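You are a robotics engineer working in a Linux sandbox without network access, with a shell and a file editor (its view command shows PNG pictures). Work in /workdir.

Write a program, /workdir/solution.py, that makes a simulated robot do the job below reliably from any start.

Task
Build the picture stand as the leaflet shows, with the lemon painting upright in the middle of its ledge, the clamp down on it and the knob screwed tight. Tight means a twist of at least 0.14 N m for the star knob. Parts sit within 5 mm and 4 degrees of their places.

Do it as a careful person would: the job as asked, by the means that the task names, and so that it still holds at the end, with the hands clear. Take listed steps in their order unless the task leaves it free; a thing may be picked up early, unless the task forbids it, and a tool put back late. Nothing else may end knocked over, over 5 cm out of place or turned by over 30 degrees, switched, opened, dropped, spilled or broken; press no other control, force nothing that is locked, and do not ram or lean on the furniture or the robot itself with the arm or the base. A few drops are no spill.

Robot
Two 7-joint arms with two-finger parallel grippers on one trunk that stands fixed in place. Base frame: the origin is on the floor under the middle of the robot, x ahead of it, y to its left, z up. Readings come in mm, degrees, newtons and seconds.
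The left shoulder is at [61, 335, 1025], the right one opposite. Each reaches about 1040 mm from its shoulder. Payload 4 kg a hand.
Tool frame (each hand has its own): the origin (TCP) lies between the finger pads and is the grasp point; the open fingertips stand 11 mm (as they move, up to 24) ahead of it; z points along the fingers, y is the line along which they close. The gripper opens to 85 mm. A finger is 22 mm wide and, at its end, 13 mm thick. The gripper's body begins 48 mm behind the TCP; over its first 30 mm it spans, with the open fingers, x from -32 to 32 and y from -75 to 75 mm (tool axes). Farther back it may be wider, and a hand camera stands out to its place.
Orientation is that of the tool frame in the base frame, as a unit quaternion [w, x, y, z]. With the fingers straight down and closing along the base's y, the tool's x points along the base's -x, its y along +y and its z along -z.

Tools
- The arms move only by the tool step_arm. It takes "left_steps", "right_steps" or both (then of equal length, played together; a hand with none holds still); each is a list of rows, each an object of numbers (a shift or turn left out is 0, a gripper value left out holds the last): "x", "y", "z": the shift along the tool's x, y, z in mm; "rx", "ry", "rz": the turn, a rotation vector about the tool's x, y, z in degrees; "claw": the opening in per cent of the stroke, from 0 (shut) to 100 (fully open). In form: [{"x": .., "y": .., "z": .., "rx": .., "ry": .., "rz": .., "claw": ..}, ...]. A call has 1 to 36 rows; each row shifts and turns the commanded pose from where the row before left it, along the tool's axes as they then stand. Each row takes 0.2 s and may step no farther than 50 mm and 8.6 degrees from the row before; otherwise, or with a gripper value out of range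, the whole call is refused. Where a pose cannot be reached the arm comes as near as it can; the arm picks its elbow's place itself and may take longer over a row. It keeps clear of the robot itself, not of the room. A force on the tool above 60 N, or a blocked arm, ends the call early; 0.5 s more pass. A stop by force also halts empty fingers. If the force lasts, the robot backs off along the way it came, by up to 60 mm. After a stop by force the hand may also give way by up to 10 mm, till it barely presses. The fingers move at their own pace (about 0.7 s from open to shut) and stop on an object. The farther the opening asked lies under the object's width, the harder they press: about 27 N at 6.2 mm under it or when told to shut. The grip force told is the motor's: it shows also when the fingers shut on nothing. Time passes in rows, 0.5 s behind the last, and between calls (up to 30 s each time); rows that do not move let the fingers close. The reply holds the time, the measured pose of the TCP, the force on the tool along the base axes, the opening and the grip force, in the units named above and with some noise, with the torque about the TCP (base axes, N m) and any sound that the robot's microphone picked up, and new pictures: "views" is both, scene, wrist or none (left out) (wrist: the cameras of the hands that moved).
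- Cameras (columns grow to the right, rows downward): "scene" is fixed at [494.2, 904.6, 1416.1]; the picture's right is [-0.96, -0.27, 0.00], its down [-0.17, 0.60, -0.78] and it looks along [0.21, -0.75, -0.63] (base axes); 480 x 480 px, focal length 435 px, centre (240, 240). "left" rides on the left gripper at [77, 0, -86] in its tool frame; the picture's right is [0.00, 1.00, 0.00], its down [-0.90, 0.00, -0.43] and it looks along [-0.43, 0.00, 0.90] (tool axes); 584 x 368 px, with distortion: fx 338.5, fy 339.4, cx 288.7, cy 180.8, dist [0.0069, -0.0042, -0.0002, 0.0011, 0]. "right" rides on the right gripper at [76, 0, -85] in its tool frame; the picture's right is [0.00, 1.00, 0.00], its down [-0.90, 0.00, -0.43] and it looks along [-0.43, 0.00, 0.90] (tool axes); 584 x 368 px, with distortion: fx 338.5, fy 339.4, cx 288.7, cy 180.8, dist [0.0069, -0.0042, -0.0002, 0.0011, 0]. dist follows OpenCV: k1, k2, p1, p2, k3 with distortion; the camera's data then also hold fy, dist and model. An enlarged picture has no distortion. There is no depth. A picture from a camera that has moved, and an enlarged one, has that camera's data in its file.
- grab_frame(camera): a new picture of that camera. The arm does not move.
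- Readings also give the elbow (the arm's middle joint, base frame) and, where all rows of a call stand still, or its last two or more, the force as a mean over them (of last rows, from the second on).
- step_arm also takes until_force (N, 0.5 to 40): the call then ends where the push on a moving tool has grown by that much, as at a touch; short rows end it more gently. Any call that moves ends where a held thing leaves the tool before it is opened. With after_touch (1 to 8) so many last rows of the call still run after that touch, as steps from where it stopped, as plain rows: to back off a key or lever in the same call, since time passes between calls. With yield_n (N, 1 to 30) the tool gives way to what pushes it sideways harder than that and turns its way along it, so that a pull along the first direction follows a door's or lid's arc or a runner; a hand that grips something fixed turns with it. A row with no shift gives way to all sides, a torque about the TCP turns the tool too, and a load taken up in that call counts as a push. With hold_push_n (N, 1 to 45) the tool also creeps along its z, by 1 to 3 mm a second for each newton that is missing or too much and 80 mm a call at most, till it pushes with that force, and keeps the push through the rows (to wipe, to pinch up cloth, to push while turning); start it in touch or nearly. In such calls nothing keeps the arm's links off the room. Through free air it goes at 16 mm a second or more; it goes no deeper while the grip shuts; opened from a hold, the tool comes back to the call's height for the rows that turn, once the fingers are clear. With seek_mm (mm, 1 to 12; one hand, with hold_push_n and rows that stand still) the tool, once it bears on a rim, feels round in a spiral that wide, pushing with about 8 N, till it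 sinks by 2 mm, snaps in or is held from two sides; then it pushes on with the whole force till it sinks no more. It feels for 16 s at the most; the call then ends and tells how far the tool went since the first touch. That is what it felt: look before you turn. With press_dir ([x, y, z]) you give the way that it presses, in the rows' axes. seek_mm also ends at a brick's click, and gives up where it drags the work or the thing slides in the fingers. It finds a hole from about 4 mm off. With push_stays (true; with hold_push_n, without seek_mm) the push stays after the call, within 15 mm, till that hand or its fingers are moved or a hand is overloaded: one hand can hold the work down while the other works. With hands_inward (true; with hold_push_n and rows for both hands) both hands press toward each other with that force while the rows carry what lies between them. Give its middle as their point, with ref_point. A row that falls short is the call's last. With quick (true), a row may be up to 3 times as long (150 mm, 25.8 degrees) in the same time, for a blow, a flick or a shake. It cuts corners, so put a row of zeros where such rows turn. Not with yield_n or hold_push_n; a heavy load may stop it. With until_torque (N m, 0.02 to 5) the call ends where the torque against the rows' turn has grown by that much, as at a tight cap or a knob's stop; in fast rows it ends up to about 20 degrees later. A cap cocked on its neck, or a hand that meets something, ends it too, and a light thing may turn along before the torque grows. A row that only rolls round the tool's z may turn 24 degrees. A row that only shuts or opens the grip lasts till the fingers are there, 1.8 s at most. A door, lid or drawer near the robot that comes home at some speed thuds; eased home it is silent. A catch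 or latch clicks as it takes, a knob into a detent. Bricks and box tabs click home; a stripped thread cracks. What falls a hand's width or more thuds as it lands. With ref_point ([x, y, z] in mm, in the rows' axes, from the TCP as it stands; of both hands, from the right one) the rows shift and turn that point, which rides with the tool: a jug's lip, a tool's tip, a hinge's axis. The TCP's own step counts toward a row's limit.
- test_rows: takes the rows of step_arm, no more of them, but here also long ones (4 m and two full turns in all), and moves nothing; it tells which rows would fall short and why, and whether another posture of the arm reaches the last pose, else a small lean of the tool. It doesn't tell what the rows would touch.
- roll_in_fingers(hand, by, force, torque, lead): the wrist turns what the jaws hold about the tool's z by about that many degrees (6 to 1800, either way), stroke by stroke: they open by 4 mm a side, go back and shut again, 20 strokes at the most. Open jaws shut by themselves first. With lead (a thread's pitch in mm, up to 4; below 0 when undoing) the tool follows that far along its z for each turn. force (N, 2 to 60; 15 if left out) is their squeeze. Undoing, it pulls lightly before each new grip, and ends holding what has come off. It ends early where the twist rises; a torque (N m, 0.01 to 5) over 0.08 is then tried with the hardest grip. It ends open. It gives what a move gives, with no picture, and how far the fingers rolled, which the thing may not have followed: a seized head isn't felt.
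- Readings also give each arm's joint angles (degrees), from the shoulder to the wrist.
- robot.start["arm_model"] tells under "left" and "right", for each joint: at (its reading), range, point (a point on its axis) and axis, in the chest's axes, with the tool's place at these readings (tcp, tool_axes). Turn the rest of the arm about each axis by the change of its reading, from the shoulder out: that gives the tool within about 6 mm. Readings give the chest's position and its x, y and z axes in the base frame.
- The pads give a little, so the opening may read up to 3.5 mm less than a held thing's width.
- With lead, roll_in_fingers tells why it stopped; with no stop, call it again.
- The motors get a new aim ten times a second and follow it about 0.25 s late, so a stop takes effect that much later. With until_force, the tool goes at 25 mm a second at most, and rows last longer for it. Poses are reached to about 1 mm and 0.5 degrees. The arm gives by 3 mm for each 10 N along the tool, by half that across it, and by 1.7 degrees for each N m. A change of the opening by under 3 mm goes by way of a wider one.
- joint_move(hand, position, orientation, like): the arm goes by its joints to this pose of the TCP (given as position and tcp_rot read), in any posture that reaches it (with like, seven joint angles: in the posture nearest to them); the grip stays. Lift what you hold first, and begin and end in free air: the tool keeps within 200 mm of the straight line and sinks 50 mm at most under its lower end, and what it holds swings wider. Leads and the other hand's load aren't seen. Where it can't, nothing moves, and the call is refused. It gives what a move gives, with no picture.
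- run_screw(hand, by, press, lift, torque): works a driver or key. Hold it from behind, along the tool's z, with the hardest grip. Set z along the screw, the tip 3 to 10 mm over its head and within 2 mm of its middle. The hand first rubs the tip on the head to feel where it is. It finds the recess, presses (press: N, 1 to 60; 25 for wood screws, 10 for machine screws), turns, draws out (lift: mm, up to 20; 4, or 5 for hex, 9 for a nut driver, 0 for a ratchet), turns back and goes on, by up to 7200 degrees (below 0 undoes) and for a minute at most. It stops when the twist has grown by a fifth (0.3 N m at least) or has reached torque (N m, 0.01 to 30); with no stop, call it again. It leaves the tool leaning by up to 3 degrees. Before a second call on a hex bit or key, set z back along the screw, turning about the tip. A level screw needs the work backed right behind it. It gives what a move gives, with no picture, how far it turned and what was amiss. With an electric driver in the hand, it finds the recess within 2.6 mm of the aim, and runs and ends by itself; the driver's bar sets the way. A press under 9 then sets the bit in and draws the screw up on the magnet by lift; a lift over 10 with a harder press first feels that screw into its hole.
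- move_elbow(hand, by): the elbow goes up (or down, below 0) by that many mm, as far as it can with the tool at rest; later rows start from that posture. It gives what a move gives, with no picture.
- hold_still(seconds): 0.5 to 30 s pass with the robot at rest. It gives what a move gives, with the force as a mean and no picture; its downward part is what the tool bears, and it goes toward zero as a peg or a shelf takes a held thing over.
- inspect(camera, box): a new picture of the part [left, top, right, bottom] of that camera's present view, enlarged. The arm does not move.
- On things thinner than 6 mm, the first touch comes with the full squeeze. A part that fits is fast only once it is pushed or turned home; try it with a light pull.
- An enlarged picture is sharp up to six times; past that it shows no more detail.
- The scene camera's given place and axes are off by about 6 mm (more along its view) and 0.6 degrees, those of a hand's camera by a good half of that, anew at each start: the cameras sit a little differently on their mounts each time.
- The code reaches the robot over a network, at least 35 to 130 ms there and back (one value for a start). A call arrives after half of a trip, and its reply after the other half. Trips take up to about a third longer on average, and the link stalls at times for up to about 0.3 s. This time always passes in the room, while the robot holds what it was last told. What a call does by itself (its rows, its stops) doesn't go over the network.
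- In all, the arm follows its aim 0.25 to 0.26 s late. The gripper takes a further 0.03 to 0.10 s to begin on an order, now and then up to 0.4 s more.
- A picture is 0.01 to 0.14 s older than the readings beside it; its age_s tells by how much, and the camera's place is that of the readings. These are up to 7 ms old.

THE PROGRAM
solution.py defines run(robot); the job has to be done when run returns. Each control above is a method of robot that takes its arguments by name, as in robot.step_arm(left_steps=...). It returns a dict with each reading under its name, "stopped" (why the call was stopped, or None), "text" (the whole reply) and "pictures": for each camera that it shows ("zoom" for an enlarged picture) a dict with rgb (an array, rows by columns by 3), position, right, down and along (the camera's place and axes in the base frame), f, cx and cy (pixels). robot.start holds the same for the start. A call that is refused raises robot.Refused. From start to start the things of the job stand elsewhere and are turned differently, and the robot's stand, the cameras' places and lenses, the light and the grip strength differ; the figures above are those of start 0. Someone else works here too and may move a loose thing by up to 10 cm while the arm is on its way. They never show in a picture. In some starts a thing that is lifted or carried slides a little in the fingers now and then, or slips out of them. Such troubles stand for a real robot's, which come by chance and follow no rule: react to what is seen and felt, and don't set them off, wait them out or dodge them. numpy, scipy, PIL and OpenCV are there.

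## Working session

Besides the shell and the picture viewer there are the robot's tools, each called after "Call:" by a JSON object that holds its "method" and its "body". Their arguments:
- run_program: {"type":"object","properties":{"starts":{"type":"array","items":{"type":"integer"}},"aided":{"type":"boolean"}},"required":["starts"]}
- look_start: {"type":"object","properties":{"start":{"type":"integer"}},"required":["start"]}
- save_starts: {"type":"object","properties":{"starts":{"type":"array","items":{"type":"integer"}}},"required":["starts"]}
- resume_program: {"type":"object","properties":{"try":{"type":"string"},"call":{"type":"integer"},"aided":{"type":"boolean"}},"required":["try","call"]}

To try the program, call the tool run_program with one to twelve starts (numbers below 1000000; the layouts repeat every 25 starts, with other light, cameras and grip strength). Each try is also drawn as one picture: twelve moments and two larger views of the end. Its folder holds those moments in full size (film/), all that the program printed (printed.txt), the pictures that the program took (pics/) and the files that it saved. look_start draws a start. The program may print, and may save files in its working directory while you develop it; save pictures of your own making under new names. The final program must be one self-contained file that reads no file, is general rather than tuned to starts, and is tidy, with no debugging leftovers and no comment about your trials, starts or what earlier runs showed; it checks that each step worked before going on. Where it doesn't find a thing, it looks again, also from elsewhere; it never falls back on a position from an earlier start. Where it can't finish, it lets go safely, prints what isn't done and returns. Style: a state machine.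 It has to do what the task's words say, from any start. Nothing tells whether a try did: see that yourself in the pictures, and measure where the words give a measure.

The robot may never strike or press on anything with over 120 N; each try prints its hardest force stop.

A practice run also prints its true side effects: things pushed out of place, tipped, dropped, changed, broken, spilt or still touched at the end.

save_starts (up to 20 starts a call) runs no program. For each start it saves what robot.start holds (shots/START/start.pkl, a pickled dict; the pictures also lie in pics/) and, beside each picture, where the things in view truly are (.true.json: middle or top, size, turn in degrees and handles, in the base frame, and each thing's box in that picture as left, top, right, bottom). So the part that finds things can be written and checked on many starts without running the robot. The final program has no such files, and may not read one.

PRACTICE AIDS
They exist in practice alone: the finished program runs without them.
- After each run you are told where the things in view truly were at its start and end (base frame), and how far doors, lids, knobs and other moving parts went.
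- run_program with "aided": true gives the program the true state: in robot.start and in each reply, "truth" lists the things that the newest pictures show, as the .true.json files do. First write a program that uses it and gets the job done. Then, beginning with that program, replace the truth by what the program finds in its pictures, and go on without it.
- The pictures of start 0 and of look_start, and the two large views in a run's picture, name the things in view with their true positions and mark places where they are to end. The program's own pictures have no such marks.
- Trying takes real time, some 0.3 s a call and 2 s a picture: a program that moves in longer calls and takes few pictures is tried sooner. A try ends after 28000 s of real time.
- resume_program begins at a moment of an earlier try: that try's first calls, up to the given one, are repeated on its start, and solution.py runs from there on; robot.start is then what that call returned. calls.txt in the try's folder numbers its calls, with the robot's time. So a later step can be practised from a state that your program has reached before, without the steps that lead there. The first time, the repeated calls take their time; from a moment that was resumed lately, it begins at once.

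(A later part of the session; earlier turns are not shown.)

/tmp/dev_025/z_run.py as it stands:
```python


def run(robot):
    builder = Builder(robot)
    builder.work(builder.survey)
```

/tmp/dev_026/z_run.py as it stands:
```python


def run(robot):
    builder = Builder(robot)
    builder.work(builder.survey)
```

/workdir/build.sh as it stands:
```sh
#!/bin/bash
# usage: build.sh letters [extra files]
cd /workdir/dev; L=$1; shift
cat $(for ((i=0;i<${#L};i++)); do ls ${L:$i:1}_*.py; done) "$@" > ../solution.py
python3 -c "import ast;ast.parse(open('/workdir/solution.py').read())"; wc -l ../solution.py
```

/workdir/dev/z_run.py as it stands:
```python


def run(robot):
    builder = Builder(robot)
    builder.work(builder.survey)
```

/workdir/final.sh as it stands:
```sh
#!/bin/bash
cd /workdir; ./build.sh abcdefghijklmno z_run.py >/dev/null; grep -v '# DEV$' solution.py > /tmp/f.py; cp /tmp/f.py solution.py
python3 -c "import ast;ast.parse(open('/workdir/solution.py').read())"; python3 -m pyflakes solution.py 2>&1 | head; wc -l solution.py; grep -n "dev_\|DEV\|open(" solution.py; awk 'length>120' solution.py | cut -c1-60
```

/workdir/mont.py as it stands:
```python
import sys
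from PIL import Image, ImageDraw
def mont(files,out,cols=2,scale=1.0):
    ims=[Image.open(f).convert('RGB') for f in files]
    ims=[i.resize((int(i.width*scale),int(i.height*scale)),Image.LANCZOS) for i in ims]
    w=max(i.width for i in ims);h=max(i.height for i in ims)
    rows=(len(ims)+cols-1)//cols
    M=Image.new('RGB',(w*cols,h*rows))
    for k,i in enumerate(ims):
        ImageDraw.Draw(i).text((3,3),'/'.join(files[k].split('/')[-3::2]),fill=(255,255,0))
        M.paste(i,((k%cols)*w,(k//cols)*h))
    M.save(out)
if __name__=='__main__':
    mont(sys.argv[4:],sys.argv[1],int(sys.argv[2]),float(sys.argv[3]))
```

```bash
cd /workdir/runs/028_start17/pics; python3 /workdir/mont.py /tmp/m.png 2 1.1 172_left.png 175_right.png 180_left.png 183_left.png 186_left.png 165_right.png
```

```text
(no output)
```

View /tmp/m.png

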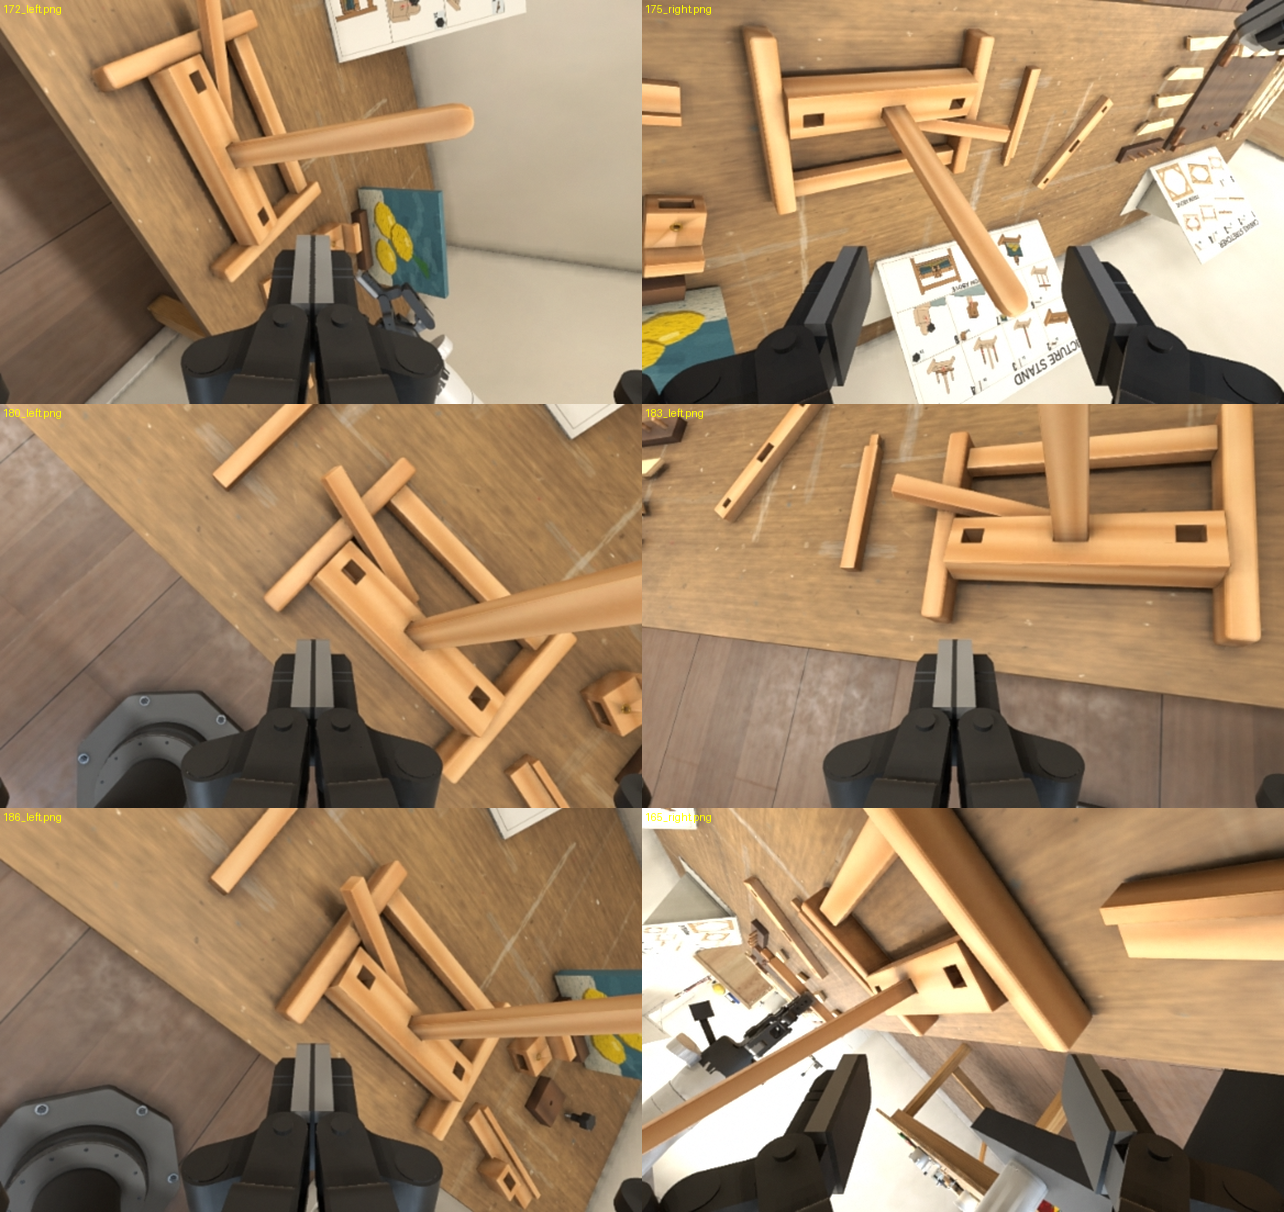

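```bash
cd /workdir; grep -A8 " rake \|^site" runs/028_start15/printed.txt | grep -v "^--" | cut -c1-200 | head -40; grep -A6 " rake " runs/028_start23/printed.txt | cut -c1-200 | head -20; grep "^site" runs/028_start{21,23}/printed.txt;  sed -n 34,45p runs/028_start15/calls.txt | cut -c1-250; ls runs/028_start15/pics | grep png | tr '\n' ' ' | cut -c1-700
```

```text
site [664.  38.] -91 1784 ['clamp']
site [630.  43.] -90 1814 ['clamp']
site [624.  43.] -90 1815 ['clamp']
site [625.  43.] -83 1794 ['clamp']
site [645.  43.] -87 1792 ['clamp']
site [624.  39.] -97 1843 ['clamp']
[33] t=73 cpu=72 choose_move
[33] t=73 cpu=93 rake clamp left cost 167 w 22 grasp [-14. -53.  32.] [-0.7  0.6  0.4] [853. 128.]
    [37] confirm clamp 128 0.74 0.73 [-0.1  0.  -0.  -0.   0.2 -0. ]
    [39] confirm clamp 87 0.81 0.67 [-0.   0.   0.3  0.   0.1 -0. ]
    [41] confirm clamp 59 0.94 0.93 [ 0.2 -0.  -0.  -0.  -0.5  0. ]
[44] t=134 cpu=93 search
    [55] confirm base 4707 0.78 0.77 [ 0.1  0.2 -0.   0.  -0.  -0. ]
    [55] confirm mast 896 0.88 0.84 [ 0.5  0.   0.1  0.  -0.   0. ]
    [55] confirm right post 218 0.74 0.71 [ 0.8  0.   1.4  0.  -0.2  0. ]
    [55] confirm left post 212 0.8 0.58 [ 1.3  0.  -0.5  0.  -0.2  0. ]
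[55] t=149 cpu=156 rake clamp left cost 165 w 22 grasp [ -8. -53.  30.] [-0.6  0.6  0.5] [854. 128.]
    [58] confirm clamp 151 0.69 0.65 [ 0.1  0.  -0.1  0.   0.2 -0. ]
    [60] confirm clamp 128 0.71 0.59 [ 0.1  0.   0.1  0.  -0.4  0. ]
    [62] confirm clamp 60 0.93 0.93 [-0.2  0.   0.4 -0.   0.3 -0. ]
[64] t=201 cpu=156 search
    [74] confirm base 4627 0.8 0.78 [ 0.1  0.  -0.   0.  -0.   0. ]
    [74] confirm mast 970 0.89 0.84 [ 0.  0. -0.  0. -0.  0.]
    [74] confirm right post 230 0.73 0.7 [-0.   0.   0.2  0.   0.   0. ]
    [74] confirm left post 212 0.8 0.58 [ 0.2  0.   0.1  0.  -0.   0. ]
[74] t=216 cpu=218 rake clamp left cost 165 w 22 grasp [ -6. -53.  29.] [-0.6  0.6  0.6] [854. 119.]
    [77] confirm clamp 161 0.65 0.6 [-0.   0.   0.   0.   0.2 -0. ]
    [79] confirm clamp 141 0.6 0.41 [ 0.2  0.   0.1  0.  -0.3 -0. ]
    [81] confirm clamp 58 0.92 0.9 [ 0.   0.   0.  -0.  -0.1 -0. ]
[84] t=268 cpu=218 search
    [94] confirm base 4715 0.8 0.77 [-0.1 -0.1 -0.   0.  -0.  -0. ]
    [94] confirm mast 866 0.89 0.84 [-0.1  0.  -0.   0.   0.   0. ]
    [94] confirm right post 160 0.87 0.83 [ 0.1  0.  -0.5  0.  -0.  -0. ]
    [94] confirm left post 206 0.81 0.62 [ 0.2  0.  -0.5  0.  -0.1  0. ]
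[32] t=71 cpu=97 rake clamp left cost 155 w 22 grasp [-17. -53.  32.] [-0.7  0.6  0.4] [800.   3.]
    [36] confirm clamp 125 0.75 0.73 [-0.7  0.  -0.2 -0.   0.4 -0. ]
    [38] confirm clamp 85 0.83 0.72 [ 0.2  0.   0.2  0.   0.  -0. ]
    [40] confirm clamp 50 0.94 0.94 [-0.2 -0.   0.   0.  -0.2  0. ]
[42] t=123 cpu=98 search
    [53] confirm base 5331 0.8 0.79 [ 0.3  0.4 -0.  -0.   0.   0. ]
    [53] confirm mast 996 0.87 0.65 [ 0.3 -0.  -0.6 -0.   0.   0. ]
--
[53] t=146 cpu=156 rake clamp left cost 155 w 22 grasp [ -9. -53.  30.] [-0.6  0.6  0.5] [801.  10.]
    [58] confirm clamp 165 0.66 0.63 [-0.3  0.  -0.  -0.   0.4 -0. ]
    [60] confirm clamp 128 0.73 0.61 [ 0.   0.   0.1  0.  -0.2 -0. ]
    [62] confirm clamp 63 0.94 0.94 [-0.2  0.   0.2 -0.   0.2 -0. ]
[64] t=202 cpu=157 search
    [76] confirm base 5420 0.77 0.77 [-0.1 -0.3 -0.  -0.   0.   0. ]
    [76] confirm mast 1179 0.87 0.65 [ 0.  -0.  -0.2 -0.  -0.   0. ]
runs/028_start21/printed.txt:site [630.  -1.] -90 637 ['clamp']
runs/028_start21/printed.txt:site [612.  -1.] -90 644 ['clamp']
runs/028_start21/printed.txt:site [625.  79.] -83 643 ['mast']
runs/028_start21/printed.txt:site [645.  83.] -87 649 ['mast']
runs/028_start21/printed.txt:site [618.  -9.] -97 643 ['clamp']
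runs/028_start23/printed.txt:site [635.  -0.] -95 1840 ['clamp']
runs/028_start23/printed.txt:site [630.   7.] -90 1856 ['clamp']
runs/028_start23/printed.txt:site [612.   7.] -90 1857 ['clamp']
runs/028_start23/printed.txt:site [625.  -5.] -83 1860 ['clamp']
runs/028_start23/printed.txt:site [645.  -1.] -87 1836 ['clamp']
runs/028_start23/printed.txt:site [618.   7.] -97 1844 ['clamp']
34 108.6 s joint_move
35 114.2 s joint_move
36 115.5 s step_arm
37 115.6 s grab_frame
38 118.4 s step_arm
39 118.4 s grab_frame
40 121.2 s step_arm
41 121.3 s grab_frame
42 122.1 s step_arm
43 129.5 s step_arm
44 133.6 s step_arm
45 134.5 s joint_move
000_left.png 000_right.png 000_scene.png 007_right.png 011_right.png 015_right.png 018_right.png 022_right.png 027_left.png 031_left.png 035_left.png 039_left.png 042_left.png 048_left.png 050_left.png 052_left.png 062_left.png 065_left.png 070_left.png 074_left.png 076_left.png 078_left.png 086_left.png 089_left.png 092_left.png 096_left.png 098_left.png 100_left.png 108_left.png 112_left.png 115_left.png 120_right.png 122_right.png 124_right.png 138_left.png 140_right.png 147_left.png 149_right.png 156_left.png 158_left.png 160_left.png 170_right.png 178_left.png 179_right.png 180_zoom.png 183_left.png 184_right.png 185_zoom.png 188_right.png 189_zoom.png 197_left.png 198_right.png 199_zoo
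```

```bash
cd /workdir/dev && ls -la && wc -l *.py && cat build.sh final.sh
```

```text
total 252
drwxr-xr-x 2 agent agent  4096 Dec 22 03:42 .
drwxr-xr-x 7 agent agent  4096 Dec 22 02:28 ..
-rw-r--r-- 1 agent agent     2 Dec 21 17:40 PATIENCE
-rw-r--r-- 1 agent agent    48 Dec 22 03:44 RESUME
-rw-r--r-- 1 agent agent  1951 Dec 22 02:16 SCENE_knob.txt
-rw-r--r-- 1 agent agent  2061 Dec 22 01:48 a_geom.py
-rw-r--r-- 1 agent agent  4267 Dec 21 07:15 b_kin.py
-rw-r--r-- 1 agent agent  5978 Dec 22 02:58 c_boxes.py
-rw-r--r-- 1 agent agent   442 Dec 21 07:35 cal7.pkl
-rw-r--r-- 1 agent agent 10592 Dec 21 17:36 d_plan.py
-rw-r--r-- 1 agent agent  6436 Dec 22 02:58 e_arm.py
-rw-r--r-- 1 agent agent  7625 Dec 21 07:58 f_pic.py
-rw-r--r-- 1 agent agent  5771 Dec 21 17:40 g_shape.py
-rw-r--r-- 1 agent agent 11113 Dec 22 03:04 h_parts.py
-rw-r--r-- 1 agent agent  8032 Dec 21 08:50 i_fit.py
-rw-r--r-- 1 agent agent 12587 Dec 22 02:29 j_find.py
-rw-r--r-- 1 agent agent 10102 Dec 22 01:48 k_cell.py
-rw-r--r-- 1 agent agent 25371 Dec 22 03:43 l_grasp.py
-rw-r--r-- 1 agent agent  1958 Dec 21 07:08 lib0.py
-rw-r--r-- 1 agent agent 11552 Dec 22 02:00 m_eyes.py
-rw-r--r-- 1 agent agent 23874 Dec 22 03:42 n_hands.py
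-rw-r--r-- 1 agent agent  8131 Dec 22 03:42 o_main.py
-rw-r--r-- 1 agent agent  4609 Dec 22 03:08 off.py
-rw-r--r-- 1 agent agent  3879 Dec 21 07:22 t_collect.py
-rw-r--r-- 1 agent agent  4007 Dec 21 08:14 t_exp1.py
-rw-r--r-- 1 agent agent   944 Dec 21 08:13 t_exp2.py
-rw-r--r-- 1 agent agent  1051 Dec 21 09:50 t_exp3.py
-rw-r--r-- 1 agent agent  1300 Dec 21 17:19 t_exp4.py
-rw-r--r-- 1 agent agent  1101 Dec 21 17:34 t_exp5.py
-rw-r--r-- 1 agent agent   613 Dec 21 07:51 t_survey.py
-rw-r--r-- 1 agent agent  5208 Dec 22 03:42 y_dev.py
-rw-r--r-- 1 agent agent    80 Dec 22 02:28 z_run.py
    91 a_geom.py
    97 b_kin.py
   132 c_boxes.py
   201 d_plan.py
   173 e_arm.py
   150 f_pic.py
   102 g_shape.py
   262 h_parts.py
   146 i_fit.py
   243 j_find.py
   190 k_cell.py
   488 l_grasp.py
    41 lib0.py
   217 m_eyes.py
   463 n_hands.py
   206 o_main.py
    81 off.py
    69 t_collect.py
    51 t_exp1.py
    17 t_exp2.py
    16 t_exp3.py
    25 t_exp4.py
    18 t_exp5.py
    15 t_survey.py
    86 y_dev.py
     5 z_run.py
  3585 totalcat: build.sh: No such file or directory
cat: final.sh: No such file or directory
```

```bash
cd /workdir/dev && cat o_main.py
```

```text
# -------------------------------------------------------- the state machine

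PATIENCE = 16
MOVES_PER_PART = 9


class Builder:
    """Each state does one step of the job, checks it and returns the next state."""

    def __init__(self, robot):
        self.cell = Cell(robot)
        self.parts = self.cell.parts
        self.eyes, self.planner = Eyes(self.cell), Planner(self.cell)
        self.hands = Hands(self.cell, self.eyes)
        self.site = self.plan = None
        self.awkward, self.troubles = [], []
        self.tight, self.moves = False, Counter()

    def work(self, state):
        while state:
            dev_state(self, state)  # DEV
            try:
                state = state()
            except Exception as trouble:
                print(f"Trouble: {trouble}")
                dev_trouble(trouble)  # DEV
                self.troubles.append(trouble)
                state = self.recover if len(self.troubles) < PATIENCE else self.give_up

    def next_part(self):
        return next((self.parts[name] for name in ORDER if not self.parts[name].fitted), None)

    def adopt(self, plan):
        """Takes up a plan, unless there is none or its part has been moved too often."""
        if plan is None or self.moves[plan.part.name] >= MOVES_PER_PART:
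            return False
        self.plan = plan
        self.moves[plan.part.name] += 1
        return True

    def survey(self):
        pictures = self.eyes.survey(float(bool(self.troubles)))
        self.eyes.learn_room(pictures)
        self.eyes.find(pictures)
        return self.search

    def search(self):
        """Looks for what is missing: on the stand, round where it was, then all over the table."""
        eyes, room, base, part = self.eyes, self.cell.room, self.parts["base"], self.next_part()
        room.clutter = max(room.clutter, 60.0 * bool(eyes.missing()))
        if part in eyes.missing() and part.upset and part.name in SETTLING and base.pose is not None:
            if part.last_seen is not None and np.linalg.norm((part.last_seen - base.pose[:3, 3])[:2]) < 130.0:
                eyes.find_on_stand(part, eyes.look_at_stand())
        for part in eyes.missing():
            if part.pose is None and part.last_seen is not None:
                pictures = eyes.look_about(part.last_seen)
                eyes.review(pictures)
                eyes.find(pictures, part.last_seen)
        for variety in (0.5, 1.0, 1.0):
            if eyes.missing():
                pictures = eyes.survey(variety)
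                eyes.review(pictures)
                for part in eyes.missing():
                    part.upset = True
                eyes.find(pictures)
        if any(part.name != "block" for part in eyes.missing()):
            print("Cannot find the " + " and the ".join(part.name for part in eyes.missing()))
            return self.give_up
        room.clutter = 0.0
        if self.plan and self.plan.arm.load:
            return self.choose_way
        return self.choose_site if self.site is None else self.choose_move

    def choose_site(self):
        self.site, self.awkward = self.planner.choose_site()
        return self.choose_move

    def choose_move(self):
        base, planner, part = self.parts["base"], self.planner, self.next_part()
        if part is None:
            if not self.tight:
                return self.tighten
            return self.finish if close_to(self.cell.drawn, np.eye(4), 45.0, 27.5) else self.push_back
        if part.stuck:
            plan = planner.fitting_on(part)
        elif self.awkward:
            plan = planner.relay(self.awkward[-1], self.site)
            if plan is None:
                self.awkward.pop()
                return self.choose_move
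        elif part.name == "mast" and not close_to(base.pose, self.site, 10.0, 4.0):
            if planner.room_at(base, self.site[None], planner.standing(base))[0] < 3.0:
                self.site = None
                raise Trouble("the place for the stand is not free")
            plan = planner.setting_base(self.site)
        else:
            plan = planner.fitting(part, part.pose) or planner.relay(part, base.pose)
        if not self.adopt(plan):
            print(f"No way to go on with the {part.name}")
            return self.give_up
        if part.stuck:
            return self.take_again
        return {"draw": self.draw_near, "rake": self.rake}.get(plan.purpose, self.take)

    def draw_near(self):
        self.hands.draw_near(self.plan)
        return self.choose_move

    def rake(self):
        self.hands.rake(self.plan)
        return self.search

    def take(self):
        self.hands.take(self.plan)
        return self.carry

    def take_again(self):
        self.hands.grasp(self.plan)
        self.hands.watch_over(self.plan)
        return self.insert

    def choose_way(self):
        plan = self.plan
        ways = self.planner.ways_in(plan.part) if plan.fits else self.planner.ways_down(plan)
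        return self.carry if self.planner.onward(plan, ways) else self.put_back

    def carry(self):
        self.hands.bring(self.plan)
        if not self.plan.fits:
            return self.set_down
        return self.start_thread if self.plan.part.name == "knob" else self.insert

    def set_down(self):
        if over_the_block(self.plan.part, self.plan.way[-1], self.parts["block"]):
            self.hands.set_in_block(self.plan)
        else:
            self.hands.set_down(self.plan)
        if self.plan.part in self.awkward:
            self.awkward.remove(self.plan.part)
        return self.search

    def put_back(self):
        self.hands.put_back(self.plan)
        return self.search

    def insert(self):
        self.hands.insert(self.plan)
        self.hands.let_go(self.plan)
        self.hands.check_seat(self.plan.part)
        return self.choose_move

    def start_thread(self):
        self.hands.start_thread(self.plan)
        self.hands.leave_in_thread(self.plan)
        return self.tighten

    def tighten(self):
        self.hands.tighten(self.plan)
        self.tight = True
        return self.choose_move

    def push_back(self):
        if not self.adopt(self.planner.pushing_back(self.parts["rest"])):
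            print("Not done: the painting's rest is not back at its place")
            return self.finish
        self.hands.push_back(self.plan)
        return self.choose_move

    def recover(self):
        if self.cell.arms[0].table_colour is None:
            return self.survey
        trouble, plan = self.troubles[-1], self.plan
        if plan:
            plan.part.shun(plan.grasp)
            self.hands.back_out(plan)
        if isinstance(trouble, Moved):
            self.cell.lose(trouble.part)
        if plan and plan.arm.load and isinstance(trouble, BadHold):
            return self.put_back
        return self.search

    def finish(self):
        """Looks the stand over once more and takes the hands clear."""
        bodies = self.eyes.measure(self.eyes.look_at_stand())
        amiss = [part.name for part in (self.parts["painting"], self.parts["clamp"]) if bodies[part].seen > 150.0
                 and not (bodies[part].support > 0.3 and self.eyes.in_place(part, part.pose))]
        for arm in self.cell.arms:
            self.cell.park(arm)
        print("Not seen at its place: " + ", ".join(amiss) if amiss else "The stand is built and the knob is tight")
        return None

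    def give_up(self):
        """Lays down what is held, takes the hands clear and tells what is left to do."""
        plan, steps = self.plan, []
        if plan:
            steps = [partial(self.hands.back_out, plan), lambda: plan.arm.load and self.hands.put_back(plan)]
        for step in steps + [partial(self.cell.park, arm) for arm in self.cell.arms]:
            try:
                step()
            except Exception as trouble:
                print(f"Trouble: {trouble}")
        left = [f"fitting the {name}" for name in ORDER if not self.parts[name].fitted]
        print("Not done: " + ", ".join(left + ["tightening the knob"] * (not self.tight) or ["the last check"]))
        return None
```

```bash
cd /workdir/dev && cat l_grasp.py
```

```text
# ----------------------------------------------------------- grasp planning

HOVER = 70.0
LIFT = 70.0
SLACK = 14.0
KNOB_ROOM = 45.0
SITES = ((630.0, -90.0), (612.0, -90.0), (625.0, -83.0), (645.0, -87.0), (618.0, -97.0))


def raised(T, height):
    T = T.copy()
    T[..., 2, 3] += height
    return T


def stations(*poses, spacing=35.0):
    """Poses along straight lines through the given ones."""
    out = [poses[0]]
    for a, b in zip(poses, poses[1:]):
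        n = int(np.ceil(difference(a, b)[0] / spacing + 1e-6))
        out += [between(a, b, (k + 1) / n) for k in range(n)]
    return out


def taking(pose, grasps):
    """Tool paths that come along the fingers to a part and, in their last two steps, lift it."""
    tool = pose @ grasps
    return np.stack([tool @ shift(z=-HOVER), tool @ shift(z=-HOVER / 2), tool,
                     raised(tool, LIFT / 2), raised(tool, LIFT)], 1)


def tipped(painting, angle):
    """The painting's pose when its rest is tipped over one edge of its foot."""
    foot = shift(0.0, -35.0 * np.sign(angle), 0.0) @ inv(IN_REST)
    return painting @ foot @ turn(EX, angle) @ inv(foot)


def dragged(painting, angle, goal, last):
    """The painting's poses as it slides in its tipped rest to the goal and is raised to the last angle."""
    return [tipped(between(painting, goal, t), angle + share * (last - angle))
            for t, share in ((0.0, 0.0), (0.35, 0.0), (0.7, 0.0), (1.0, 0.0), (1.0, 0.5), (1.0, 1.0))]


def tipping(painting, angle, grasps):
    """Tool poses that reach slantwise over the painting's top and tip it nearly in line with the fingers."""
    side = np.sign(angle)
    top = shift(0.0, 8.6 * side, 160.0)

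    def astride(share):
        slant = top @ turn(EX, (1.0 - share) * (angle + 8.0 * side)) @ inv(top)
        return (tipped(painting, share * angle) @ slant
                @ shift(0.0, -14.0 * side * (1.0 - share), -8.0 * (1.0 - share ** 3)) @ grasps)

    return [astride(0.0) @ shift(z=-back) for back in (55.0, 30.0)] + [astride(s) for s in (0.0, 0.4, 0.75)]


def drawing(painting, angle, goal, last, grasps):
    """Tool paths that tip the painting, slide it to the goal and let it stand up again."""
    return np.stack(tipping(painting, angle, grasps) + [T @ grasps for T in dragged(painting, angle, goal, last)]
                    + tipping(goal, last, grasps)[::-1], 1)


def pushing(pose, goal, pushers):
    """Tool paths that come down behind a part, push it to the goal and draw back."""
    before = moved(pose, 8.0 * unit((pose - goal)[:3, 3])) @ pushers
    way = [between(pose, goal, t) for t in (0.0, 0.35, 0.7, 1.0)]
    coming = np.stack([before @ shift(z=-back) for back in (HOVER, HOVER / 2, 0.0)], 1)
    return np.concatenate([coming, putting(way, pushers)], 1)


def hooks(part, away, opening):
    """Tool poses, in the part's frame, whose fingertips reach slantwise over its far edge and touch it."""
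    boxes, hand, across, poses = part.boxes(), hand_boxes(opening), np.cross(away, EZ), []
    is_tip = np.isin(np.arange(len(hand.half)), (0, 3))
    tops = np.unique(boxes.corners()[:, 2].reshape(-1, 8).max(1).round())
    for slant, top, side in itertools.product((15.0, 30.0, 45.0, 55.0), tops, (1.0, -1.0)):
        T = tool_frame((apply(part.pose, part.shape.middle) + 200.0 * away) * (1, 1, 0),
                       rot(across, slant) @ -EZ, side * across)
        poses.append(raised(T, max(top - 12.0, TABLE_HEIGHT + 4.5) - hand.some(is_tip).at(T).corners()[:, 2].min()))
    poses = np.array(poses)
    for _ in range(15):
        poses[:, :3, 3] -= gap(hand.at(poses), boxes)[:, None] * away
    good = (gap(hand.some(is_tip).at(poses), boxes) < 0.5) & (gap(hand.some(~is_tip).at(poses), boxes) > 3.0)
    return inv(part.pose) @ poses[good]


def putting(way, grasps):
    """Tool paths that carry a part along its way and, in their last two steps, draw back."""
    tool = way[-1] @ grasps
    return np.stack([T @ grasps for T in way] + [tool @ shift(z=-25.0), tool @ shift(z=-60.0)], 1)


def resuming(pose, way, grasps):
    """Tool paths that come to a part and carry it on along its way."""
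    return np.concatenate([taking(pose, grasps)[:, :3], putting(way, grasps)], 1)


def reach_costs(kin, paths):
    """What the arm's stretch along each tool path costs; infinite beyond its reach."""
    wrist = paths[..., :3, 3] - kin.hand * paths[..., :3, 2]
    stretch = np.linalg.norm(wrist - kin.shoulder, axis=-1) / (kin.upper + kin.fore)
    most, least = stretch.max(-1), stretch.min(-1)
    return np.where((most < 0.988) & (least > 0.38),
                    250.0 * np.maximum(most - 0.92, 0.0) + 150.0 * np.maximum(0.5 - least, 0.0), np.inf)


def working_hand(width, opening):
    return Boxes.join([finger_boxes(opening), finger_boxes(width), PALM.grown(2.0), WRIST.grown(2.0)])


def height_over_table(hand, T):
    extent = np.abs(T[:, 2, :3]) @ hand.half.T + hand.radius
    return (T[:, 2, :3] @ hand.centre.T - extent).min(1) + T[:, 2, 3] - TABLE_HEIGHT


class Choices:
    """The free tool paths for some grasps of one grip, in any of several manners."""

    def __init__(self, space, poses, width, manners, grasps, opening):
        self.space = space
        self.paths = np.concatenate([make(poses[grasps]) for make, _ in manners])
        self.grasp = np.tile(grasps, len(manners))
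        self.manner = np.repeat(np.arange(len(manners)), len(grasps))
        self.cost = np.array([cost for _, cost in manners])[self.manner] + reach_costs(space.kin, self.paths)
        self.keep(np.isfinite(self.cost))
        hand, room = working_hand(width, opening), np.full(len(self.cost), 8.0)
        for k in np.roll(np.arange(self.paths.shape[1]), 3):
            above = height_over_table(hand, self.paths[:, k]) > 1.8
            self.keep(above)
            room = np.minimum(room[above], gap(hand.at(self.paths[:, k]), space.above_table, 8.0))
            self.keep(room > 2.0)
            room = room[room > 2.0]
        self.cost += 4.0 * (8.0 - room)

    def keep(self, which):
        self.paths, self.grasp, self.manner, self.cost = (
            v[which] for v in (self.paths, self.grasp, self.manner, self.cost))

    def least_costs(self, count):
        least = np.full(count, np.inf)
        np.minimum.at(least, self.grasp, self.cost)
        return least

    def tracks(self, grasps, onward=None):
        """For each grasp that the arm can follow: (cost, row, joint track), close to the onward tracks."""
        rows = [np.flatnonzero(self.grasp == g) for g in grasps]
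        rows = np.array([r for group in rows for r in group[np.argsort(self.cost[group])[:3]]], int)
        near = np.array([onward[g][2][0] for g in self.grasp[rows]]) if onward else None
        best = {}
        for i, cost, track in self.space.tracks(self.paths[rows], near):
            grasp, cost = self.grasp[rows[i]], cost + self.cost[rows[i]]
            if cost < best.get(grasp, (np.inf,))[0]:
                best[grasp] = cost, rows[i], track
        return best


@dataclass
class Plan:
    """How an arm takes a part and where it puts it; the purpose is to lay, fit, draw, rake or push it."""

    cost: float
    arm: Arm
    part: Part
    width: float
    opening: float
    grasp: np.ndarray
    take_path: np.ndarray
    take_track: np.ndarray
    way: list
    put_track: np.ndarray
    purpose: str = "lay"

    @property
    def fits(self):
        return self.purpose == "fit"


def plan_move(arm, space, part, pose, ways, slack=SLACK, bias=None, limit=np.inf):
    """The cheapest plan to take the part at the pose and carry it along one of the ways, each with a cost."""
    best = None
    for grip in part.grips:
        costs = grip.cost if bias is None else grip.cost + bias(grip)
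        opening = min(85.0, grip.width + slack)
        take = Choices(space, grip.poses, grip.width, [(partial(taking, pose), 0.0)],
                       np.flatnonzero(costs < limit), opening)
        lower = costs + take.least_costs(len(costs))
        put = Choices(space, grip.poses, grip.width, [(partial(putting, way), cost) for way, cost in ways],
                      np.flatnonzero(lower < limit), min(85.0, grip.width + SLACK))
        lower += put.least_costs(len(costs))
        order = np.argsort(lower)[:400]
        for batch in np.split(order, np.arange(16, len(order), 16)):
            batch = batch[lower[batch] + 6.0 < limit]
            if not len(batch):
                break
            puts = put.tracks(batch)
            for g, (cost, row, track) in take.tracks(puts, puts).items():
                cost += costs[g] + puts[g][0]
                if cost < limit:
                    limit = cost
                    best = Plan(cost, arm, part, grip.width, opening, grip.poses[g], take.paths[row], track,
                                ways[put.manner[puts[g][1]]][0], puts[g][2])
    return best


def way_in(part, beam, twin):
    """The poses through which a part goes from free air to its seat."""
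    seat = beam @ part.seat
    if part.name == "painting":
        return stations(seat @ shift(0, -30, 40), seat @ shift(0, -4, 30), seat)
    return [T @ twin for T in stations(seat @ shift(z=part.entry + 32.0), seat)]


def way_down(pose):
    return stations(raised(pose, LIFT - 1.0), pose)


def along_the_stud(grip):
    """Bars all grasps of the knob but those that it can be turned in."""
    return np.where((grip.poses[:, 2, 2] < -0.99) & (grip.width == 27.0), 0.0, np.inf)


class Planner:
    """Chooses the stand's site and the moves that bring each part to it."""

    def __init__(self, cell):
        self.cell, self.parts, self.room = cell, cell.parts, cell.room

    def move(self, part, pose, ways, bias=None):
        """The best plan of either arm, or None."""
        obstacles, best, rest = self.cell.obstacles(part), None, self.parts["rest"]
        if in_its_rest(part, pose):
            obstacles = Boxes.join([self.cell.obstacles(part, rest), rest.shape.boxes.at(rest_under(pose))])
        arms = sorted(self.cell.arms, key=lambda arm: np.linalg.norm(arm.kin.shoulder - pose[:3, 3]))
        for slack in (SLACK, SLACK / 2):
            for arm in arms:
                best = plan_move(arm, Space(arm.kin, obstacles, TRUNK), part, pose, ways, slack, bias,
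                                 best.cost if best else 220.0) or best
            if best:
                break
        return best

    def stroke(self, purpose, part, poses, costs, width, opening, manners, goal):
        """The best plan of either arm for one unbroken tool path, or None."""
        best = None
        for arm in self.cell.arms:
            choices = Choices(Space(arm.kin, self.cell.obstacles(part), TRUNK), poses, width, manners,
                              np.flatnonzero(np.isfinite(costs)), opening)
            choices.keep(gap(hand_boxes(opening).at(choices.paths[:, 2]), part.boxes()) > 2.0)
            lower = costs + choices.least_costs(len(costs))
            order = np.argsort(lower)[:min(96, np.isfinite(lower).sum())]
            for batch in np.split(order, np.arange(16, len(order), 16)):
                if not len(batch) or (best and lower[batch[0]] > best.cost):
                    break
                for g, (cost, row, track) in choices.tracks(batch).items():
                    if best is None or cost + costs[g] < best.cost:
                        best = Plan(cost + costs[g], arm, part, width, opening, poses[g], choices.paths[row],
                                    track, [goal], track, purpose)
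        return best

    def lifting(self, part, pose):
        return self.move(part, pose, [(way_down(pose), 0.0)])

    def can_take(self, part):
        return self.lifting(part, part.pose) is not None

    def ways_in(self, part):
        beam = self.parts["base"].pose @ BEAM
        return [(way_in(part, beam, twin), 0.0) for twin in part.twins]

    def ways_down(self, plan):
        """The plan's way to lay its part down; the knob's leads to wherever its block is now."""
        if plan.part.name == "knob" and plan.way[-1][2, 2] > 0.99:
            spots = self.spots(plan.part, self.parts["base"].pose, [np.eye(4)])
            return [(way_down(pose), cost) for pose, cost in spots]
        return [(plan.way, 0.0)]

    def fitting(self, part, pose):
        """A plan that takes the part at the pose straight to its seat, or None."""
        plan = self.move(part, pose, self.ways_in(part), along_the_stud if part.name == "knob" else None)
        if plan:
            plan.purpose = "fit"
        return plan

    def fitting_on(self, part):
        """A plan that takes hold of a part that is stuck on the stand and carries it on to its seat, or None."""
        seat = self.parts["base"].pose @ BEAM @ part.seat
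        manners = [(partial(resuming, part.pose, stations(part.pose @ shift(z=10.0), seat)), 0.0)]
        plans = [self.stroke("fit", part, grip.poses, grip.cost, grip.width, grip.width + SLACK, manners, seat)
                 for grip in part.grips]
        return min(filter(None, plans), key=lambda plan: plan.cost, default=None)

    def onward(self, plan, ways):
        """Plans the rest of a move anew for the part as it now sits in the fingers; tells whether it could."""
        arm, grasp = plan.arm, inv(plan.part.hold)
        space, found = Space(arm.kin, self.cell.obstacles(), TRUNK), []
        for way, cost in ways:
            put = Choices(space, grasp[None], plan.width, [(partial(putting, way), cost)], [0], plan.width + SLACK)
            found += [(total, way, track) for total, _, track in put.tracks([0], {0: (0, 0, [arm.joints])}).values()]
        if found:
            plan.grasp, (_, plan.way, plan.put_track) = grasp, min(found, key=lambda f: f[0])
        return bool(found)

    @contextmanager
    def imagining(self, site, part):
        """The table as it will be when the part's turn comes, with the stand at the site."""
        poses = {name: other.pose for name, other in self.parts.items()}
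        self.parts["base"].pose = site
        for name in ORDER[:ORDER.index(part.name)]:
            if not self.parts[name].fitted:
                self.parts[name].pose = site @ BEAM @ self.parts[name].seat
        try:
            yield
        finally:
            for name, pose in poses.items():
                self.parts[name].pose = pose

    def room_at(self, part, poses, things):
        """The room around the part at each pose; none where it would reach over the table's edge."""
        boxes = part.shape.boxes.at(poses)
        nearest = (boxes.centre[..., 0] - (np.abs(boxes.axes[..., 0, :]) * boxes.half).sum(-1)).min(1)
        return np.minimum(gap(boxes, things, 130.0), 3.0 * (nearest - self.room.front))

    def standing(self, *without):
        """The obstacles over the table's top."""
        obstacles = self.cell.obstacles(*without)
        return obstacles.some(obstacles.centre[:, 2] > TABLE_HEIGHT)

    def can_drag(self, painting, angle, goal):
        rest = self.parts["rest"]
        both = Boxes.join([painting.shape.boxes, rest.shape.boxes.at(inv(IN_REST))])
        both = both.at(np.array(dragged(stood_up(painting.pose), angle, goal, 0.0)))
        return gap(both, self.standing(painting, rest)).min() > 6.0

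    def nearer_places(self, painting):
        """Places to slide the painting to in its rest; those that leave the rest in order come first."""
        home, found = stood_up(painting.pose) @ inv(self.cell.drawn), []
        for x, y, yaw in itertools.product((0, -20, -34, -42, -70, -100), (0, 24, -24), range(-52, 53, 13)):
            pose = moved(home @ turn(EZ, yaw), (x, y, 0.0))
            if not close_to(pose, painting.pose, 8.0, 6.0) and self.can_drag(painting, 0.0, pose):
                cost = 0.4 * np.hypot(x, y) + 0.2 * abs(y) + 0.8 * abs(yaw)
                found.append((pose, cost + 150.0 * (not close_to(pose, home, 42.5, 26.5))))
        return sorted(found, key=lambda spot: spot[1])

    def drawing_near(self, painting, site):
        """A plan that slides the painting in its rest to where it can be lifted out upright and fitted."""
        grip, start, side = painting.grips[0], stood_up(painting.pose), np.sign(painting.pose[0, 1])
        costs = np.where((grip.poses[:, 2, 3] > 140.0) & (grip.poses[:, 2, 2] < -0.45), grip.cost, np.inf)
        spots = self.good_spots(painting, site, self.nearer_places(painting))
        while some := sorted(itertools.islice(spots, 5), key=lambda spot: spot[1]):
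            for goal, _ in some:
                manners = [(partial(drawing, start, side * angle, goal, side * last), angle + 0.6 * last)
                           for angle in (0, 10, 18, 25, 31, 37) if self.can_drag(painting, side * angle, goal)
                           for last in {0, angle // 2, angle}]
                plan = self.stroke("draw", painting, grip.poses, costs, grip.width, grip.width + 40.0, manners, goal)
                if plan:
                    return plan
        return None

    def pushing_back(self, rest):
        """A plan that pushes the empty rest toward its place with shut fingers, off its middle to turn it."""
        side, back = np.sign(rest.pose[0, 1]), inv(self.cell.drawn)
        yaw = 0.7 * heading(back)
        advance = max(0.7 * side * back[1, 3], 70.0 * abs(np.radians(yaw)))
        touch = np.array([np.clip(5.0 * side * yaw, -48.0, 48.0), -35.0 * side, 0.0])
        ends, pushers = [(x, y, fingertip(0.0)) for x in (-11, 11) for y in (-13, 13)], []
        for pitch, slant, roll in itertools.product((50, 65, 80), (0, 25, -25, 50, -50), (0, 90, 180, 270)):
            T = turn(EZ, 90.0 * side + slant) @ turn(EY, 90.0 + pitch) @ turn(EZ, roll)
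            tips = apply(T, ends)
            foremost = tips[np.argmax(side * tips[:, 1])]
            pushers.append(moved(T, touch - (*foremost[:2], tips[:, 2].min() - 4.0)))
        goal = rest.pose @ shift(y=side * advance) @ turn(EZ, yaw)
        return self.stroke("push", rest, np.array(pushers), np.zeros(len(pushers)), 0.0, 0.0,
                           [(partial(pushing, rest.pose, goal), 0.0)], goal)

    def raking(self, part):
        """A plan that draws the part nearer with the fingertips, which also turns it square to them, or None."""
        middle, things, found = shift(*apply(part.pose, part.shape.middle)), self.standing(part), []
        x, y, _ = min(part.pose[:3, :3].T, key=lambda axis: abs(axis[2]))
        for azimuth, distance in itertools.product(np.arange(-60.0, 61.0, 15.0), (50.0, 90.0, 130.0)):
            away, skew = rot(EZ, azimuth) @ EX, (azimuth - np.degrees(np.arctan2(y, x)) + 45.0) % 90.0 - 45.0
            square = middle @ turn(EZ, skew) @ inv(middle) @ part.pose
            way = [moved(T, -t * distance * away) for t in (0.25, 0.5, 0.75, 1.0) for T in (part.pose, square)]
            room = self.room_at(part, np.array(way), things).min()
            opening = np.clip(np.ptp(part.shape.boxes.at(square).corners() @ np.cross(away, EZ)) - 40.0, 0.0, 70.0)
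            pushers = hooks(part, away, opening)
            plan = room > 8.0 and len(pushers) and self.stroke(
                "rake", part, pushers, 2.0 * ((part.pose @ pushers)[:, 2, 3] - TABLE_HEIGHT), opening, opening,
                [(partial(pushing, part.pose, way[-2]), 0.0)], way[-1])
            if plan:
                lift = self.lifting(part, way[-1])
                plan.cost += 2.0 * lift.cost if lift else 500.0 - distance * away[0]
                found.append((plan.cost + 0.5 * abs(skew) + max(0.0, 30.0 - room), plan))
        return min(found, key=lambda entry: entry[0])[1] if found else None

    def spots(self, part, site, rests):
        """Free places to lay the part down, as (pose, cost), the handiest first."""
        if in_its_rest(part, part.pose):
            return self.nearer_places(part)
        things = Boxes.join([self.standing(part), self.parts["base"].shape.boxes.at(site).grown(20.0)])
        xy = np.mgrid[self.room.front + 40.0:800.0:30.0, self.room.wall + 120.0:640.0:35.0].reshape(2, -1).T
        block, found = self.parts["block"].pose, []
        for rest, yaw in itertools.product(rests, np.arange(0.0, 180.0 if part.name == "rail" else 360.0, 30.0)):
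            if part.name == "knob" and rest[2, 2] > 0.99 and block is not None:
                found.append((block @ IN_BLOCK @ turn(EZ, yaw), 0.0))
                continue
            poses = np.tile(frame((0, 0, self.room.table), rot(EZ, yaw)) @ rest, (len(xy), 1, 1))
            poses[:, :2, 3] += xy
            room = self.room_at(part, poses, things)
            for y, extra in ((site[1, 3] + 300.0, 0.0), (site[1, 3] - 300.0, 0.0), (0.0, 25.0)):
                cost = extra + np.hypot(0.2 * (xy[:, 0] - 610.0), 0.08 * (xy[:, 1] - y))
                cost += np.interp(room, (0.0, 60.0, 130.0), (50.0, 14.0, 0.0))
                cost[(room < 24.0) | (np.abs(xy[:, 1] - y) > (130.0 if extra else 300.0))] = np.inf
                if np.isfinite(cost.min()):
                    found.append((poses[cost.argmin()], cost.min()))
        return sorted(found, key=lambda spot: spot[1])

    def good_spots(self, part, site, spots):
        """Those of the spots from which the part can be fitted, with the cost of that added."""
        for pose, cost in spots:
            with self.imagining(site, part):
                plan = self.fitting(part, pose)
            if plan:
                yield pose, cost + plan.cost

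    def relay(self, part, site):
        """A plan that lays the part down where it can be fitted from, or else one move nearer to that."""
        def to(spots, pose):
            return self.move(part, pose, [(way_down(T), 0.5 * cost) for T, cost in spots]) if spots else None

        if in_its_rest(part, part.pose):
            return self.drawing_near(part, site)
        good = list(self.good_spots(part, site, self.spots(part, site, part.layings[:1])))
        plan = to(good, part.pose)
        if plan or not self.can_take(part):
            return plan or self.raking(part)
        legs = []
        for pose, cost in self.spots(part, site, part.layings):
            same_side = any(pose[2, :3] @ (part.pose @ twin)[2, :3] > 0.9 for twin in part.twins)
            near = np.linalg.norm(apply(pose, part.shape.middle) - apply(part.pose, part.shape.middle)) < 60.0
            leg = to([(pose, cost)], part.pose)
            if leg and (any(self.good_spots(part, site, [(pose, cost)])) or to(good, pose)):
                return leg
            if leg and not (same_side and near):
                legs.append((leg.cost + 100.0 * same_side, leg))
        return min(legs, key=lambda leg: leg[0])[1] if legs else self.raking(part)

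    def setting_base(self, site):
        """A plan that takes the base to the site, or nearer to the robot if it can't."""
        base = self.parts["base"]
        return self.move(base, base.pose, [(way_down(site), 0.0)]) or self.raking(base)

    def sites(self):
        """Places for the stand, facing the robot, as (pose, cost, parts in the way)."""
        base, ys = self.parts["base"], np.arange(self.room.wall + 440.0, 170.0, 4.0)
        loose = [self.parts[name] for name in ORDER if name != "painting"]
        kept = self.cell.things(base, *loose)
        if abs(wrap(heading(base.pose) + 90.0)) < 15.0 and 590.0 < base.pose[0, 3] < 670.0:
            yield base.pose, 0.0, []
        for x, yaw in SITES:
            poses = np.array([frame((max(x, self.room.front + 90.0), y, self.room.table), rot(EZ, yaw)) for y in ys])
            boxes = base.shape.boxes.at(poses)
            rooms = np.array([gap(boxes, part.boxes(), 35.0) for part in loose])
            cost = 0.1 * np.abs(ys - 30.0) + np.where(rooms < 7.0, 150.0, 0.05 * (35.0 - rooms) ** 2).sum(0)
            cost += 12.0 * (KNOB_ROOM - gap(boxes, self.parts["knob"].boxes(), KNOB_ROOM).clip(0.0))
            best = np.where(gap(boxes, kept) > 20.0, cost, 1e4).argmin()
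            yield poses[best], 60.0 + cost[best], [part for part, room in zip(loose, rooms[:, best]) if room < 7.0]

    def choose_site(self):
        """The best site, and the parts that have to be laid elsewhere before the stand is built there."""
        base, best = self.parts["base"], (np.inf, None, None)
        for site, cost, awkward in self.sites():
            if site is not base.pose and not self.move(base, base.pose, [(way_down(site), 0.0)]):
                cost += 500.0
            for part in (self.parts[name] for name in ORDER):
                if cost >= best[0]:
                    break
                with self.imagining(site, part):
                    plan = part not in awkward and self.fitting(part, part.pose)
                    if not (plan or part in awkward or part.name == "painting" or self.can_take(part)):
                        awkward.append(part)
                    spots = [] if plan else self.spots(part, site, part.layings[:1])
                cost += plan.cost if plan else 120.0 + next(self.good_spots(part, site, spots), (None, 2000.0))[1]
                if part in awkward:
                    cost += 500.0 * (part.name == "knob") + 1000.0 * (not self.can_take(part))
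            print("site", site[:2, 3].round(), round(heading(site)), round(cost), [p.name for p in awkward])  # DEV
            if cost < best[0]:
                best = cost, site, awkward
        return best[1:]
```

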